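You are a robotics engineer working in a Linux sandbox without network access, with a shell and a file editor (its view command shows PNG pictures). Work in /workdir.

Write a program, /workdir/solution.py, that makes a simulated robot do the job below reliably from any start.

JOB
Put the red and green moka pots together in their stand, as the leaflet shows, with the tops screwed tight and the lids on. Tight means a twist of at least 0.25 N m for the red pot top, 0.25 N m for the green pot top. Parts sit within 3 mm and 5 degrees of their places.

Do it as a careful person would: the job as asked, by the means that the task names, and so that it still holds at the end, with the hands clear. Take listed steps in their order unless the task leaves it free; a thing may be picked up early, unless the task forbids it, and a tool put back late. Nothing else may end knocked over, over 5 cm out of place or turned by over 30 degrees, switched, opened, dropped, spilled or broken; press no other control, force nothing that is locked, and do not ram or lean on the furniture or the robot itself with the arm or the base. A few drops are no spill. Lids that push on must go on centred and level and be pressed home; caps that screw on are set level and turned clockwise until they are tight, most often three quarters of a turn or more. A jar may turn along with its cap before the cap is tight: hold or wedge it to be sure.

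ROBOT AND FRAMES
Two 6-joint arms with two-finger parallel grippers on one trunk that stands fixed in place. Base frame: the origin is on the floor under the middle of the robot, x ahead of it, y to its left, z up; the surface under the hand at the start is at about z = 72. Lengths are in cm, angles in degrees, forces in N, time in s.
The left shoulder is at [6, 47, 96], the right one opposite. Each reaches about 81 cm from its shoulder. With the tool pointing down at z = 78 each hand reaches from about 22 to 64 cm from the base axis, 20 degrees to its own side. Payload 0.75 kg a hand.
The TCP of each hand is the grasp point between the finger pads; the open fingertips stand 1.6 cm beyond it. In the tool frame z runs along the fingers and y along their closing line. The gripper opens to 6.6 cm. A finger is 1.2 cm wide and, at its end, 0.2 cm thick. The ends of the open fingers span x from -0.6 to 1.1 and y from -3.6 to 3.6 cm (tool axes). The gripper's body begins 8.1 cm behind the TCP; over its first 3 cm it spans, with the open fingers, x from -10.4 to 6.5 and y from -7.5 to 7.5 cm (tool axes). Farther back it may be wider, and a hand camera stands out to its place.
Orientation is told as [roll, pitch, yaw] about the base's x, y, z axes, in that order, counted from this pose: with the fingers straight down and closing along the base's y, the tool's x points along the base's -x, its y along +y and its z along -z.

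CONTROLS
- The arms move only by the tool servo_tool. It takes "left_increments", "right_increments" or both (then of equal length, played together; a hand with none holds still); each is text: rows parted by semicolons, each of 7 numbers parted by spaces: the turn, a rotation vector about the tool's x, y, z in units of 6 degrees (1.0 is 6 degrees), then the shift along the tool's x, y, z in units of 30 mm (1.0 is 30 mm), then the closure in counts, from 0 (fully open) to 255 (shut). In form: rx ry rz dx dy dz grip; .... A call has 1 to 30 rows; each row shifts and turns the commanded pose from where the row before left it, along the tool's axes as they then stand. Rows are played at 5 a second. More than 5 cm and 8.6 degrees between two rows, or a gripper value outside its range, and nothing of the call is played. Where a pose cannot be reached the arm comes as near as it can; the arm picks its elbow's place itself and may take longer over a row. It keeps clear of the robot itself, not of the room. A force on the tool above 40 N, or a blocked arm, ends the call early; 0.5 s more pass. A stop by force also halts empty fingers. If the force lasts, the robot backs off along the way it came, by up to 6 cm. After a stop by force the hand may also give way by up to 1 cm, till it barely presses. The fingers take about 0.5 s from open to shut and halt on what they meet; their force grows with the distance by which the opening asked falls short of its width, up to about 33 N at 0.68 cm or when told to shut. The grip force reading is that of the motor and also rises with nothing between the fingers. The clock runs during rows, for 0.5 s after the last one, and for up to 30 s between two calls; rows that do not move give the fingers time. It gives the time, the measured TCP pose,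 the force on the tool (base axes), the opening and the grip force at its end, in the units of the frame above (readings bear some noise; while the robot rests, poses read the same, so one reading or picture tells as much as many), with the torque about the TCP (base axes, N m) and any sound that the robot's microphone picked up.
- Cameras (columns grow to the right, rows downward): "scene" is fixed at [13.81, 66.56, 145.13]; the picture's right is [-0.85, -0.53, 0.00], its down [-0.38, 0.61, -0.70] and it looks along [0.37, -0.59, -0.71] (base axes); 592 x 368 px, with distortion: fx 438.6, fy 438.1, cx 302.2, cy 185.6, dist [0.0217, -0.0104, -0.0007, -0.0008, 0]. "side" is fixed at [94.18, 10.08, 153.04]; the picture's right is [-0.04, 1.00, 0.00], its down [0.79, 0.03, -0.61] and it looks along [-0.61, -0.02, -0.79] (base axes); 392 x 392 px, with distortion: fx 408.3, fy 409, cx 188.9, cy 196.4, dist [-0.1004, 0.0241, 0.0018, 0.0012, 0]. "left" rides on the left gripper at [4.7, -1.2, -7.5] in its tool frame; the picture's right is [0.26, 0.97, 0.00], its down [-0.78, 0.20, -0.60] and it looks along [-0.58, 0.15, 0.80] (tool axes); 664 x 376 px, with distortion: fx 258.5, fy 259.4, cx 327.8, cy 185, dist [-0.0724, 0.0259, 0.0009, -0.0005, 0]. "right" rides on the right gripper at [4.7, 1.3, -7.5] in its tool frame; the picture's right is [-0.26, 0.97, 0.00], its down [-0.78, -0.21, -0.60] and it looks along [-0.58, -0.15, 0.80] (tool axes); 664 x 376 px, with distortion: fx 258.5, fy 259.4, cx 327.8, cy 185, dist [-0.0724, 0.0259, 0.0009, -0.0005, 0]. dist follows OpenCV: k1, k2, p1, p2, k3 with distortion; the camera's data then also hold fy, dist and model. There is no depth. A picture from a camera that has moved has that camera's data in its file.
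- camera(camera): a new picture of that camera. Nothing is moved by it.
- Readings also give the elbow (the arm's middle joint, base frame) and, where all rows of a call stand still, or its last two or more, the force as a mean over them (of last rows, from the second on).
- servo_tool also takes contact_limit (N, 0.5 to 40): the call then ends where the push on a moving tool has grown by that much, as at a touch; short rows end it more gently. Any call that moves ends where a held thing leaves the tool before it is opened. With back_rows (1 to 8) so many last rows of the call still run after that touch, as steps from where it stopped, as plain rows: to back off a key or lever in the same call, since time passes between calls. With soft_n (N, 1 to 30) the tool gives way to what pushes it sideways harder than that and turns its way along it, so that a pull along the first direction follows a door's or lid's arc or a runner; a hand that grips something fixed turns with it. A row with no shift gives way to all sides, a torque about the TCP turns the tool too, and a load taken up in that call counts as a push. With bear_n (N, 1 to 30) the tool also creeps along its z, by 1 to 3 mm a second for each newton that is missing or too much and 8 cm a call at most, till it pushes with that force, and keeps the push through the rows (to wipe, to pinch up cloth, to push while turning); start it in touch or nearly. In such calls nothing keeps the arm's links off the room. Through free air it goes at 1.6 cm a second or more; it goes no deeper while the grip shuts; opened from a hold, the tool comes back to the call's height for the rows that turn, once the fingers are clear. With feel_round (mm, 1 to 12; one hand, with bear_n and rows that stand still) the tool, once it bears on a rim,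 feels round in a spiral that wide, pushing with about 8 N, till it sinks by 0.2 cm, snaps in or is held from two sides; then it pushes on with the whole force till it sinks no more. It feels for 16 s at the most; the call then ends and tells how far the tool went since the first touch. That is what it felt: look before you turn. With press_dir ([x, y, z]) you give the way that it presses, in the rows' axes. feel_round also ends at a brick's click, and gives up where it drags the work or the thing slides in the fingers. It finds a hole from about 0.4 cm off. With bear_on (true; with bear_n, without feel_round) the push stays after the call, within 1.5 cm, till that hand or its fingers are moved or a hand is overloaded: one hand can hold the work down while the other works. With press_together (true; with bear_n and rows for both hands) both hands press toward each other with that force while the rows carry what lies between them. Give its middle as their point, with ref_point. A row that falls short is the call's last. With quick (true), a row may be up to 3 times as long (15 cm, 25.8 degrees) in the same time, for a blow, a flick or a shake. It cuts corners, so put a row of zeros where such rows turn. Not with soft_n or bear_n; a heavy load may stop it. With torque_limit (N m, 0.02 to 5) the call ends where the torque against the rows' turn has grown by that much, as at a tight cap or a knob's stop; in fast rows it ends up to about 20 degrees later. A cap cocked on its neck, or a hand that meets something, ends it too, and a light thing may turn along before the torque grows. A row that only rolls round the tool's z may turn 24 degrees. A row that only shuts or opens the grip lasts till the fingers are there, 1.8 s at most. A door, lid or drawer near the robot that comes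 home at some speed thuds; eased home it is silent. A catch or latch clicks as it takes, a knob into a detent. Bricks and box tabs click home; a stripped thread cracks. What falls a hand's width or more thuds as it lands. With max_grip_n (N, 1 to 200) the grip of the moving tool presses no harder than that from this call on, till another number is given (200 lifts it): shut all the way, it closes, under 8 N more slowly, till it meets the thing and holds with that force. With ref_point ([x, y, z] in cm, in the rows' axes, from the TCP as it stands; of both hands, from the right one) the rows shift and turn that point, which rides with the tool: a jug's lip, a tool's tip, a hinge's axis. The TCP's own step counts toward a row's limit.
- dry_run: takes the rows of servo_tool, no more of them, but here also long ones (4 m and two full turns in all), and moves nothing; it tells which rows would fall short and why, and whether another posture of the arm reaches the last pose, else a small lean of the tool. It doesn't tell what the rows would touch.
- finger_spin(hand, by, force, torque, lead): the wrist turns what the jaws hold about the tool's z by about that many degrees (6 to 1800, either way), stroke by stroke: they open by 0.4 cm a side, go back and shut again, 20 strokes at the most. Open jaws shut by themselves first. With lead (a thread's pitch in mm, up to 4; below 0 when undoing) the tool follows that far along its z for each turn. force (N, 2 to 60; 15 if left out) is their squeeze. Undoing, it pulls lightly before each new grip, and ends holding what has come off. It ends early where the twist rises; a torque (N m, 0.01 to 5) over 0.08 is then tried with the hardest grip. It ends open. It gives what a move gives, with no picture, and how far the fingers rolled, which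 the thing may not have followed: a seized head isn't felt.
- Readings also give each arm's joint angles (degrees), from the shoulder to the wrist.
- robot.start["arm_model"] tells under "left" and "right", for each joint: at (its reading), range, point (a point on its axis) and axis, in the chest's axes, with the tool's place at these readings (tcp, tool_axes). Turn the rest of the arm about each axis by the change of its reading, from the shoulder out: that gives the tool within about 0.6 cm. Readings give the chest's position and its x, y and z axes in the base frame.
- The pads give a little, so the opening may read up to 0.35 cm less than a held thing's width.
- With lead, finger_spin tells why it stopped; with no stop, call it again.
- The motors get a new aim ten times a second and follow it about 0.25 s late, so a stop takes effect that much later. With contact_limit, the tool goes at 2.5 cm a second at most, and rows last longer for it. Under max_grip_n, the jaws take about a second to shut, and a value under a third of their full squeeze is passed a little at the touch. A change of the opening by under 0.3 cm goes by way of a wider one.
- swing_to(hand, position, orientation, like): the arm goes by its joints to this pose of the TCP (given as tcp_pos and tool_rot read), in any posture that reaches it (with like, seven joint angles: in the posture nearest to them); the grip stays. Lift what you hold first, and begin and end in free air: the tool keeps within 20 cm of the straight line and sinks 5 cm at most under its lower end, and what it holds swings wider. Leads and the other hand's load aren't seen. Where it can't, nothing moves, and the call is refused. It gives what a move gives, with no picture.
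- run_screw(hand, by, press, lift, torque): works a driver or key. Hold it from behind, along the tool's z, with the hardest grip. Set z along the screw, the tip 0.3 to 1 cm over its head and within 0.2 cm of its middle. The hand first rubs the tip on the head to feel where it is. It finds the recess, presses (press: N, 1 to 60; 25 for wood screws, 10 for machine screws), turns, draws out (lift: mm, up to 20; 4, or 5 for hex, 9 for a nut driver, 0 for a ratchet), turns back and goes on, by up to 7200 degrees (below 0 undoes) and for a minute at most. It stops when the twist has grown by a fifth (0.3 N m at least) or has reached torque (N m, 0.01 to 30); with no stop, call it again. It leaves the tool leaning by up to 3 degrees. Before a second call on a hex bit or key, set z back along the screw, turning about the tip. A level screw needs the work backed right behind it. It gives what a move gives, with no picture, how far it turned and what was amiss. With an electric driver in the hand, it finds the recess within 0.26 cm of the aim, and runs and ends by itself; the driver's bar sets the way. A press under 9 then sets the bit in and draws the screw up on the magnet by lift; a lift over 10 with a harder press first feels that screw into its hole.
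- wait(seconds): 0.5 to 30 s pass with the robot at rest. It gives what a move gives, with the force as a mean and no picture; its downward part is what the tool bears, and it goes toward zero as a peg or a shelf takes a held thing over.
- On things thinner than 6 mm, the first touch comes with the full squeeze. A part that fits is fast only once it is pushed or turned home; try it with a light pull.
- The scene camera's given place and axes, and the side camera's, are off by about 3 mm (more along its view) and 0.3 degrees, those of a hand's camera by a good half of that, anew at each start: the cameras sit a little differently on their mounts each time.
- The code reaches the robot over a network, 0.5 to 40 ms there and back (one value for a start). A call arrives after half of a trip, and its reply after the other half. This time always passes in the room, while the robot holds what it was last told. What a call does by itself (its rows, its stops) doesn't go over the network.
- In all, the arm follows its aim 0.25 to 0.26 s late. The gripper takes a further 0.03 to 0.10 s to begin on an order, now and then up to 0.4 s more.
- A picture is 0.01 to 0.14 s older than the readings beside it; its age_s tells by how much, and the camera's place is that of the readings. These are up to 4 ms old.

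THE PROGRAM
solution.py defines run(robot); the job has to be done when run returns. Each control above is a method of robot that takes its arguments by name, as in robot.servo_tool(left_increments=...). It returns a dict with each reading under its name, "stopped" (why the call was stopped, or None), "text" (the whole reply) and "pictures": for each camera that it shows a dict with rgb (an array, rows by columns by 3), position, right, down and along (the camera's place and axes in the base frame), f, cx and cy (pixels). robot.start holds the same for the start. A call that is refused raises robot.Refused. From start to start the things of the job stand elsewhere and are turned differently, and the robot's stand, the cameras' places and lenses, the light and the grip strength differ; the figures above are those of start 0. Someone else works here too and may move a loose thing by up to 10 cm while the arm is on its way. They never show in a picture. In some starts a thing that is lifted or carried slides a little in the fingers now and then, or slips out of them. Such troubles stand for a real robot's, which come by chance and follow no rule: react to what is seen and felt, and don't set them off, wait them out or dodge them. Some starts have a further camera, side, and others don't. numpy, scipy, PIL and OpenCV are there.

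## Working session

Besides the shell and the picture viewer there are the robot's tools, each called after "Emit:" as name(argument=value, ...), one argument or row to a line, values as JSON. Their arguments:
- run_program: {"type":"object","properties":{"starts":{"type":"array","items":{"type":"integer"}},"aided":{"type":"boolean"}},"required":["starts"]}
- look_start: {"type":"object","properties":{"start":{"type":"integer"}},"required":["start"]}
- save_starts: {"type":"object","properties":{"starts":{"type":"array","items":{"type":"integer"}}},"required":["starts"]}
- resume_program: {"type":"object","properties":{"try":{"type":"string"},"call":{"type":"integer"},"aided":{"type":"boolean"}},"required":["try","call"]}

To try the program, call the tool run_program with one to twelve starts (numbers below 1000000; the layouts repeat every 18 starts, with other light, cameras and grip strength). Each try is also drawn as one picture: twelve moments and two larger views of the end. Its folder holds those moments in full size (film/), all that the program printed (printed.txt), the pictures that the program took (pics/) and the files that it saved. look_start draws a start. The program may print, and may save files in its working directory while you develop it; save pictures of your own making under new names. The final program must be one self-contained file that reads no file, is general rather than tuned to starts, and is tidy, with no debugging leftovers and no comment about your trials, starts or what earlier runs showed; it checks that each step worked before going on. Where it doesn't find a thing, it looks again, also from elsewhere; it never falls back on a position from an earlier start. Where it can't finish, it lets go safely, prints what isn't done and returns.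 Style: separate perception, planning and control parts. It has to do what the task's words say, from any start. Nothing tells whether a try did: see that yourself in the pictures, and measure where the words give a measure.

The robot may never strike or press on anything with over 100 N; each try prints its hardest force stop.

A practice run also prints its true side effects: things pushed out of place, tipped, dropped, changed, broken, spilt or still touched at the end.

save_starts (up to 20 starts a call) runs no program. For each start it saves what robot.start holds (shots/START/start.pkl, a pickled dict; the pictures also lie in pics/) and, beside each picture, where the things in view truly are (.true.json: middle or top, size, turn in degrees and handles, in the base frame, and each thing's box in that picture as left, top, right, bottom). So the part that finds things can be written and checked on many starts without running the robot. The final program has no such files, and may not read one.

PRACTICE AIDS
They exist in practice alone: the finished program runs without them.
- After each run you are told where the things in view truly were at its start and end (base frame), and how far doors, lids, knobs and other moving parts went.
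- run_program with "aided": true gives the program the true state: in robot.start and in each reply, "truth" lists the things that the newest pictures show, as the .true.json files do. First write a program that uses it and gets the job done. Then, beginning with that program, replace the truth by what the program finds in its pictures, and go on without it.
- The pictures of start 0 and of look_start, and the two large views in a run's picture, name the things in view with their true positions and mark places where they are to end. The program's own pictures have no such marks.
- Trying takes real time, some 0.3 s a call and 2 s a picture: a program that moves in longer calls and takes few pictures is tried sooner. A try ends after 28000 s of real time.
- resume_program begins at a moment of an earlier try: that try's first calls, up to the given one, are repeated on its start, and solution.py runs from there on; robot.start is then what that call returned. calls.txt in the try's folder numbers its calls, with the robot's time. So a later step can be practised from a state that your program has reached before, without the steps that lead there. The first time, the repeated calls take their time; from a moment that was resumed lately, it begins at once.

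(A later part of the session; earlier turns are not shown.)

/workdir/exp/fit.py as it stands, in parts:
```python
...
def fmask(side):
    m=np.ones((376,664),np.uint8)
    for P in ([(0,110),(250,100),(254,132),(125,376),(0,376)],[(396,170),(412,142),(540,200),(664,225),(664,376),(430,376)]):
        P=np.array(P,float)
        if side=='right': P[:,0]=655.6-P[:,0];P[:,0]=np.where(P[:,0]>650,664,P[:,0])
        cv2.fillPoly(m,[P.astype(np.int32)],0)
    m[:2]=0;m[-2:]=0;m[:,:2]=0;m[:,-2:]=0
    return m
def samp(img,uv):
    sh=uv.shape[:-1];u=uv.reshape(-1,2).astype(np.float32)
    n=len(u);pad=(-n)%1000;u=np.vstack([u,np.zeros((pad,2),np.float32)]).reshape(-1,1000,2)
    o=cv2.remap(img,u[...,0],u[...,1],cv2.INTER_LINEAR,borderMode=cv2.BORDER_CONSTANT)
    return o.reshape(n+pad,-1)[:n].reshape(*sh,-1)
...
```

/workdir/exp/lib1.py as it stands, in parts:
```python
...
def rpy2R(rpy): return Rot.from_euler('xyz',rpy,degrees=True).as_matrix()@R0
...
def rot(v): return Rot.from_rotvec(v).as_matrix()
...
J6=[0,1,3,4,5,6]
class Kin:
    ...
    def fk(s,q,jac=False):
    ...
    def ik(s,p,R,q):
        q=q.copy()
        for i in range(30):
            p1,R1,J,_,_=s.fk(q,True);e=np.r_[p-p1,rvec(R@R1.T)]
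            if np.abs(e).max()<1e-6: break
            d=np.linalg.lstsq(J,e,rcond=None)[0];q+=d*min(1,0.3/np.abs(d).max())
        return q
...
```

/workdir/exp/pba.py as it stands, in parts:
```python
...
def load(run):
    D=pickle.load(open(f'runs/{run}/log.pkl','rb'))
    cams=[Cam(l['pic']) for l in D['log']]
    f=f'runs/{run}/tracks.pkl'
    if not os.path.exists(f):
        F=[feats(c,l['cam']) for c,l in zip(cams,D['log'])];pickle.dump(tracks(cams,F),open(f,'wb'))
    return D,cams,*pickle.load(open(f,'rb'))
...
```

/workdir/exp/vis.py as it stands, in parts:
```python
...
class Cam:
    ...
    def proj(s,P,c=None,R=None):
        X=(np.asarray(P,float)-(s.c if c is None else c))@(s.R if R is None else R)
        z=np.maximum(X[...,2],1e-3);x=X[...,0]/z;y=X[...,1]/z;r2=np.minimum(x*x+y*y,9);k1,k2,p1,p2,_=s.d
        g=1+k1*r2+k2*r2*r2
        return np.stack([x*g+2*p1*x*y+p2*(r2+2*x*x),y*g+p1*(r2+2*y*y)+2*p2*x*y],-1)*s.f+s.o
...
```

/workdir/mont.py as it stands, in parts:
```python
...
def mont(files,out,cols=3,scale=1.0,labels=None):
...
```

View /workdir/v/a.png

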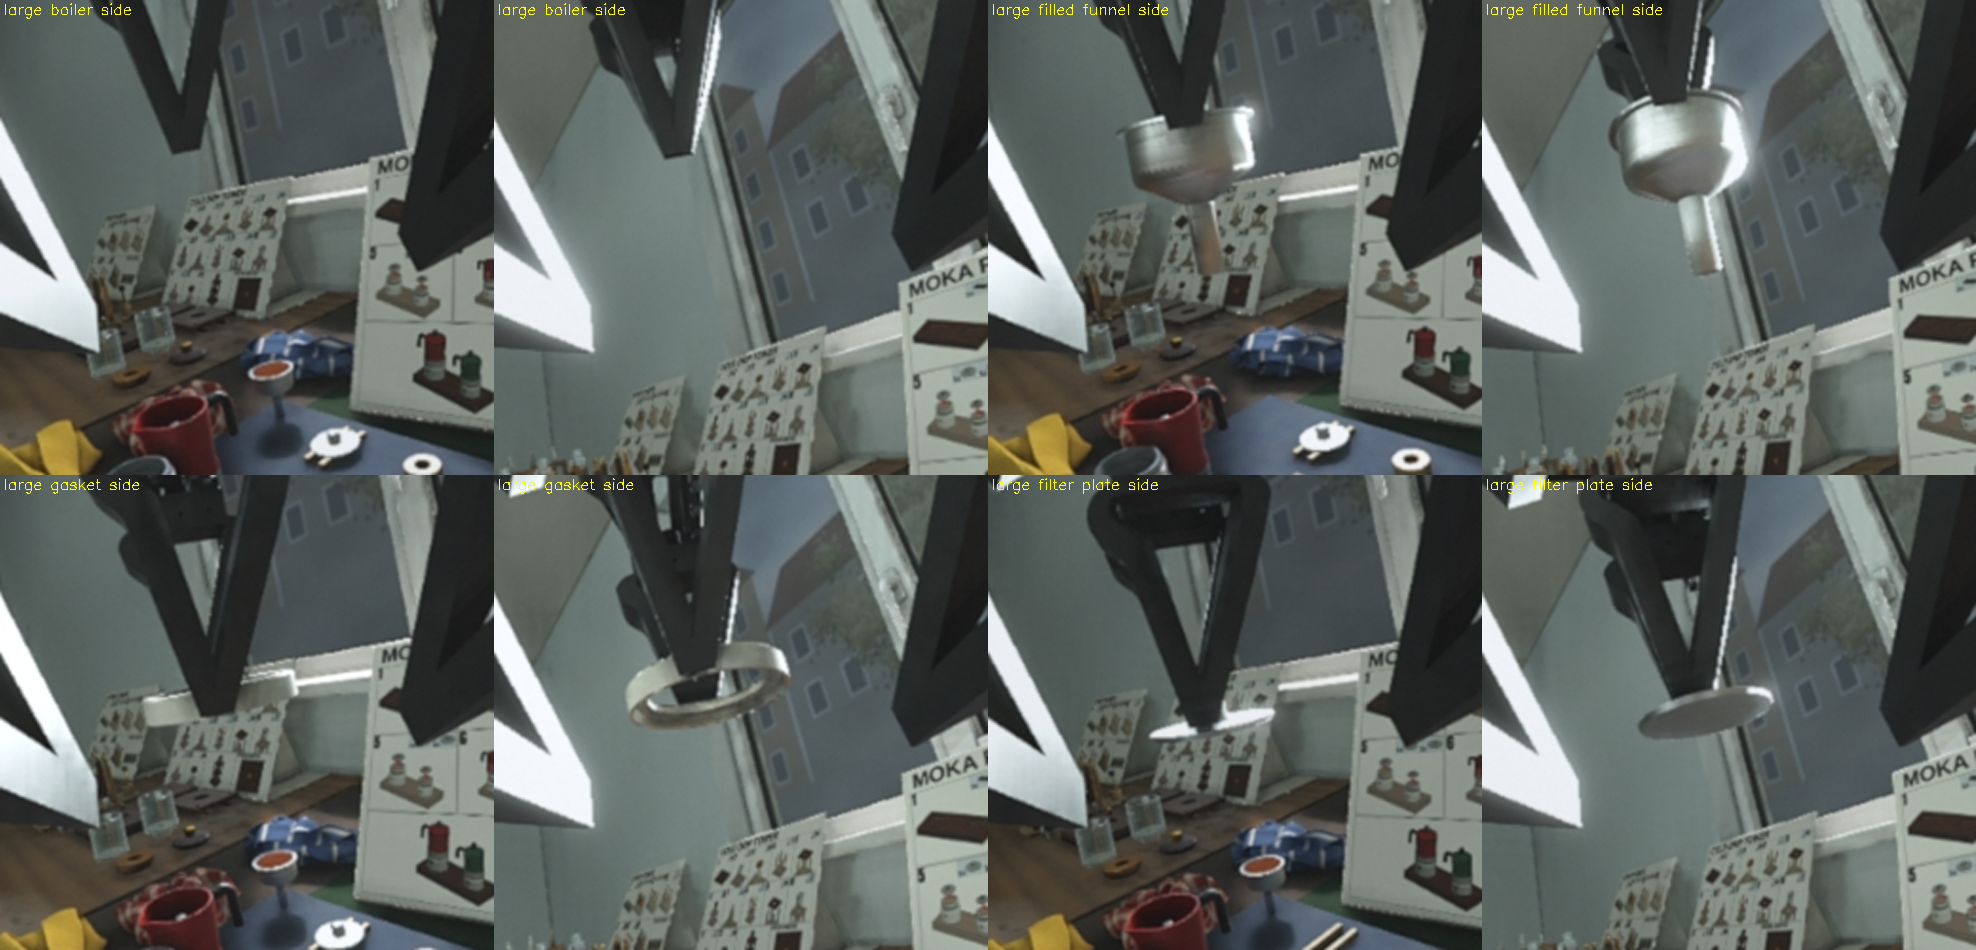

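View /workdir/v/b.png

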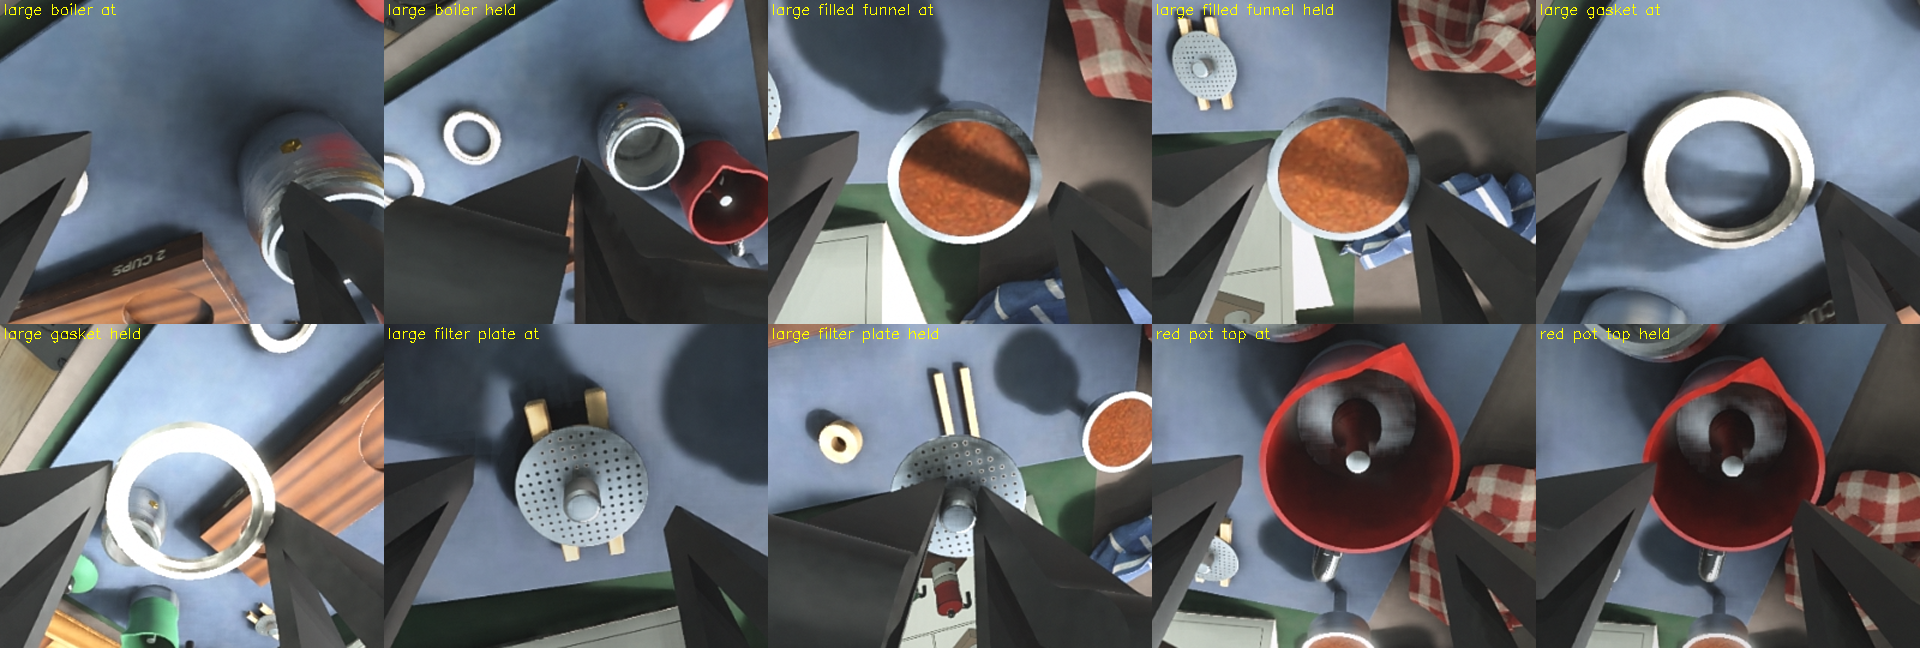

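```bash
cd /workdir; cat > exp/geo.py <<'E'
from fit import *
CALX={'left':np.array([0.27,0.48,-0.33,-1.76,1.48,1.54,0.14,0.03,0.11,0.11,-0.28,-0.03]),'right':np.array([0.67,0.26,0,-1.15,-0.38,0.73,-0.08,0.08,-0.02,0.01,-0.11,-0.01])}
def calcams(run,cal=CALX):
    D=pickle.load(open(f'runs/{run}/log.pkl','rb'));K={s:Kin(D['model'][s]) for s in('left','right')};out=[]
    for l in D['log']:
        s=l['cam'];cam=Cam(l['pic']);k=K[s];rd=l['read'];x=cal[s]
        q=k.ik(np.array(rd[s+'_tcp_pos']),rpy2R(rd[s+'_tool_rot']),np.radians(np.array(rd[s+'_joint angles'])[J6]))
        p,R=k.fk(q);p1,R1=k.fk(q+np.radians(x[:6]))
        cam.c=p1+R1@(R.T@(cam.c-p)+x[6:9]);cam.R=R1@rot(np.radians(x[9:]))@R.T@cam.R;cam.tag=l['tag'];cam.side=s;cam.truth=l['truth'];cam.tcp=p1;cam.Rt=R1;cam.w=rd[s+'_grip_width'];out.append(cam)
    return out
def prep(cam):
    g=cv2.GaussianBlur(np.sqrt(cam.rgb.astype(np.float32)/255),(0,0),.6);m=fmask(cam.side).astype(np.float32)
    cam.G=np.dstack([cv2.Sobel(g,-1,1,0)/8,cv2.Sobel(g,-1,0,1)/8,m])
def score(cam,c,r,z,n=48):
    a=np.arange(n)*2*np.pi/n;r,z=np.broadcast_arrays(r,z);r=r[...,None];z=z[...,None]
    def pts(a): return np.stack(np.broadcast_arrays(c[0]+r*np.cos(a),c[1]+r*np.sin(a),z),-1)
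    u=cam.proj(pts(a));t=cam.proj(pts(a+.01))-u;t/=np.linalg.norm(t,axis=-1,keepdims=True)+1e-9
    G=samp(cam.G[...,:3].copy(),u)*t[...,1:]-samp(cam.G[...,3:6].copy(),u)*t[...,:1];m=samp(cam.G[...,6].copy(),u)[...,0]>.99
    return (np.sqrt(np.linalg.norm(G,axis=-1))*m).sum(-1),m.sum(-1)
if __name__=='__main__':
    cams=calcams('004_start0')+[c for c in calcams('006_start0') if c.tag.endswith('pre') and c.tag.split()[1] in('filled','gasket','filter')]
    for c in cams: prep(c)
    T=cams[0].truth;ims=[]
    seeds={'large boiler':(2.55,79.4),'small boiler':(2.15,78.6),'large filled funnel':(2.4,78.5),'small filled funnel':(2,77.7),'large gasket':(2.65,74),'small gasket':(2.25,74),'large filter plate':(2.25,74.1),'small filter plate':(1.85,74.1),'red pot top':(3.1,80.6),'green pot top':(2.7,79.6),'red pot lid':(3.1,73.8),'green pot lid':(2.7,73.8),'pL':(2.8,75.6),'pS':(2.4,75.6)}
    from scipy.optimize import minimize
    for n,(r,z) in seeds.items():
        if n[0]=='p': c=np.array([44.9,9.1+(5.3 if n=='pL' else -5.7)])
        else: c=np.array(T[n]['centre'][:2])
        c0=c.copy()
        if 'pot top' in n: c=c+[-1.1,0]
        cs=[k for k in cams if np.linalg.norm(k.c-[*c,z])<30 and score(k,c,np.array(r),np.array(z))[1]>30 and not('boiler' in n and k.tag.endswith('pre'))]
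        def f(x):
            s=[score(k,x[:2],np.array(x[2]),np.array(x[3])) for k in cs];return -sum(a for a,b in s)/sum(b for a,b in s)
        best=min((minimize(f,x0,method='Nelder-Mead',options=dict(initial_simplex=x0+np.vstack([np.zeros(4),.12*np.eye(4)]),xatol=.005,fatol=1e-4)) for x0 in [np.r_[c+[-.1,.1+dy],r+dr,z] for dr in(-.15,0,.1) for dy in ((-.4,0,.4) if n[0]=='p' else (0,))]),key=lambda o:o.fun);x=best.x
        rr,zz=np.meshgrid(np.arange(.2,3.4,.025),np.arange(z+2.6,z-2.4,-.025))
        s=[score(k,x[:2],rr,zz) for k in cs];S=sum(a for a,b in s)/sum(b for a,b in s)
        from scipy.ndimage import maximum_filter
        pk=np.argwhere((S==maximum_filter(S,(15,5))));pk=sorted(pk,key=lambda p:-S[tuple(p)])[:6]
        print(n,len(cs),'off',x[:2]-c0,'peaks',' '.join('(%.2f %.2f %.2f)'%(rr[tuple(p)],zz[tuple(p)],S[tuple(p)]) for p in pk))
        ims.append(cv2.applyColorMap(np.clip((S-S.min())/(S.max()-S.min())*255,0,255).astype(np.uint8),cv2.COLORMAP_INFERNO))
    mont(ims,'v/a.png',7,1.5,list(seeds))
E
time python3 exp/geo.py
```

```text
Still running in the background as job /tmp/bash_jobs.1000/6daabd64bbad (pid 1539).
```

```bash
cd /workdir; cat /tmp/bash_jobs.1000/6daabd64bbad/stdout; kill -- -$(cat /tmp/bash_jobs.1000/6daabd64bbad/pid); python3 - <<'E'
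s=open('exp/geo.py').read()
s=s.replace("cam.G=np.dstack([cv2.Sobel(g,-1,1,0)/8,cv2.Sobel(g,-1,0,1)/8,m])","cam.G=[cv2.Sobel(g,-1,1,0)/8,cv2.Sobel(g,-1,0,1)/8,m]")
s=s.replace("cam.G[...,:3].copy()","cam.G[0]").replace("cam.G[...,3:6].copy()","cam.G[1]").replace("cam.G[...,6].copy()","cam.G[2]")
s=s.replace("        def f(x):","        cs=sorted(cs,key=lambda k:np.linalg.norm(k.c-[*c,z]))[:14]\n        def f(x):")
open('exp/geo.py','w').write(s)
E
export OMP_NUM_THREADS=1 OPENBLAS_NUM_THREADS=1; time python3 -u exp/geo.py
```

```text
large boiler 14 off [-0.46  0.38] peaks (2.35 79.35 0.33) (2.80 78.72 0.25) (3.10 77.50 0.21) (2.40 77.32 0.20) (1.97 77.97 0.20) (1.70 77.02 0.16)
small boiler 14 off [-0.14  0.22] peaks (1.77 78.45 0.35) (1.65 77.05 0.24) (2.22 78.12 0.24) (1.50 77.30 0.24) (2.35 77.57 0.23) (1.97 76.45 0.23)
large filled funnel 6 off [-0.12  0.44] peaks (2.45 78.12 0.44) (2.22 78.37 0.41) (2.02 78.10 0.39) (2.22 77.80 0.36) (0.25 80.47 0.30) (2.72 77.32 0.23)
small filled funnel 3 off [-0.18  0.31] peaks (2.02 77.62 0.47) (1.62 77.60 0.42) (1.80 77.95 0.36) (1.85 77.25 0.34) (0.20 79.37 0.24) (0.25 79.67 0.22)
large gasket 14 off [-0.21  0.27] peaks (1.97 73.62 0.43) (2.67 73.82 0.38) (2.55 72.45 0.25) (2.27 72.42 0.24) (2.27 74.77 0.22) (2.10 74.82 0.21)
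small gasket 12 off [-0.19  0.27] peaks (1.55 73.70 0.51) (2.27 73.87 0.46) (2.05 71.87 0.31) (1.80 75.30 0.27) (0.82 76.60 0.20) (1.17 73.60 0.20)
large filter plate 9 off [-0.33  0.41] peaks (2.22 73.97 0.43) (0.60 73.97 0.29) (0.32 73.15 0.26) (0.45 74.80 0.26) (0.62 74.90 0.23) (0.20 73.75 0.22)
small filter plate 7 off [-0.16  0.33] peaks (1.85 73.92 0.39) (0.55 73.70 0.26) (0.42 74.77 0.23) (0.47 75.00 0.23) (0.20 74.35 0.22) (0.77 71.90 0.21)
red pot top 14 off [-1.87  0.28] peaks (0.42 79.35 0.53) (2.87 80.52 0.41) (3.10 80.55 0.35) (0.47 78.22 0.21) (0.75 78.32 0.19) (2.25 82.27 0.17)
green pot top 14 off [-1.76  0.18] peaks (0.42 78.30 0.46) (2.47 79.47 0.40) (0.20 77.65 0.26) (0.20 77.32 0.24) (1.17 81.67 0.18) (1.60 82.00 0.16)
red pot lid 2 off [-0.32  0.25] peaks (3.12 73.95 0.37) (0.57 76.35 0.31) (0.77 76.07 0.30) (0.80 75.12 0.24) (0.57 74.52 0.23) (2.60 72.55 0.23)
green pot lid 11 off [-0.15  0.16] peaks (0.77 75.92 0.30) (2.72 73.82 0.29) (0.57 76.17 0.26) (0.75 74.72 0.26) (0.95 72.75 0.17) (1.05 71.70 0.17)
pL 14 off [-0.32  1.01] peaks (3.07 75.50 0.38) (2.87 74.27 0.21) (2.70 74.57 0.19) (2.60 75.20 0.18) (3.37 73.22 0.17) (1.87 77.20 0.17)
pS 11 off [-0.19 -0.03] peaks (2.67 75.42 0.34) (0.75 78.02 0.19) (0.20 77.47 0.19) (0.50 77.82 0.18) (2.90 74.30 0.17) (1.37 76.95 0.17)
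real	1m50.089s
user	1m45.300s
sys	0m8.782s
```

```bash
cd /workdir
cat > exp/fing.py <<'E'
from geo import *
cams=[c for c in calcams('006_start0') if c.side=='left']
sel=[c for c in cams if c.tag in('large gasket at','large gasket held','large filter plate held','large boiler held')]
def hull(cam,sg,w):
    P=np.array([[-.6,0,1.6],[.6,0,1.6],[-.6,.25,1.6],[.6,.25,1.6],[-2.9,0,-3.5],[1.3,0,-3.5],[-2.9,2.2,-3.5],[1.3,2.2,-3.5],[-3.5,0,-6],[1.6,0,-6],[-3.5,4,-6],[1.6,4,-6]],float)
    P[:,1]=sg*(P[:,1]+w/2);return cam.proj(cam.tcp+P@cam.Rt.T)
ims=[]
for c in sel:
    im=cv2.resize((np.sqrt(c.rgb[:,:,::-1]/255.)*255).astype(np.uint8),None,fx=1.5,fy=1.5)
    for sg in(1,-1):
        u=(hull(c,sg,c.w)+.5)*1.5-.5;cv2.polylines(im,[cv2.convexHull(u.round().astype(np.int32))],True,(0,255,0),1)
        for p in u[:4]: cv2.circle(im,tuple(p.round().astype(int)),1,(0,0,255),-1)
    ims.append(im)
mont(ims,'v/a.png',2,1,[c.w for c in sel])
E
python3 exp/fing.py
```

```text
(no output)
```

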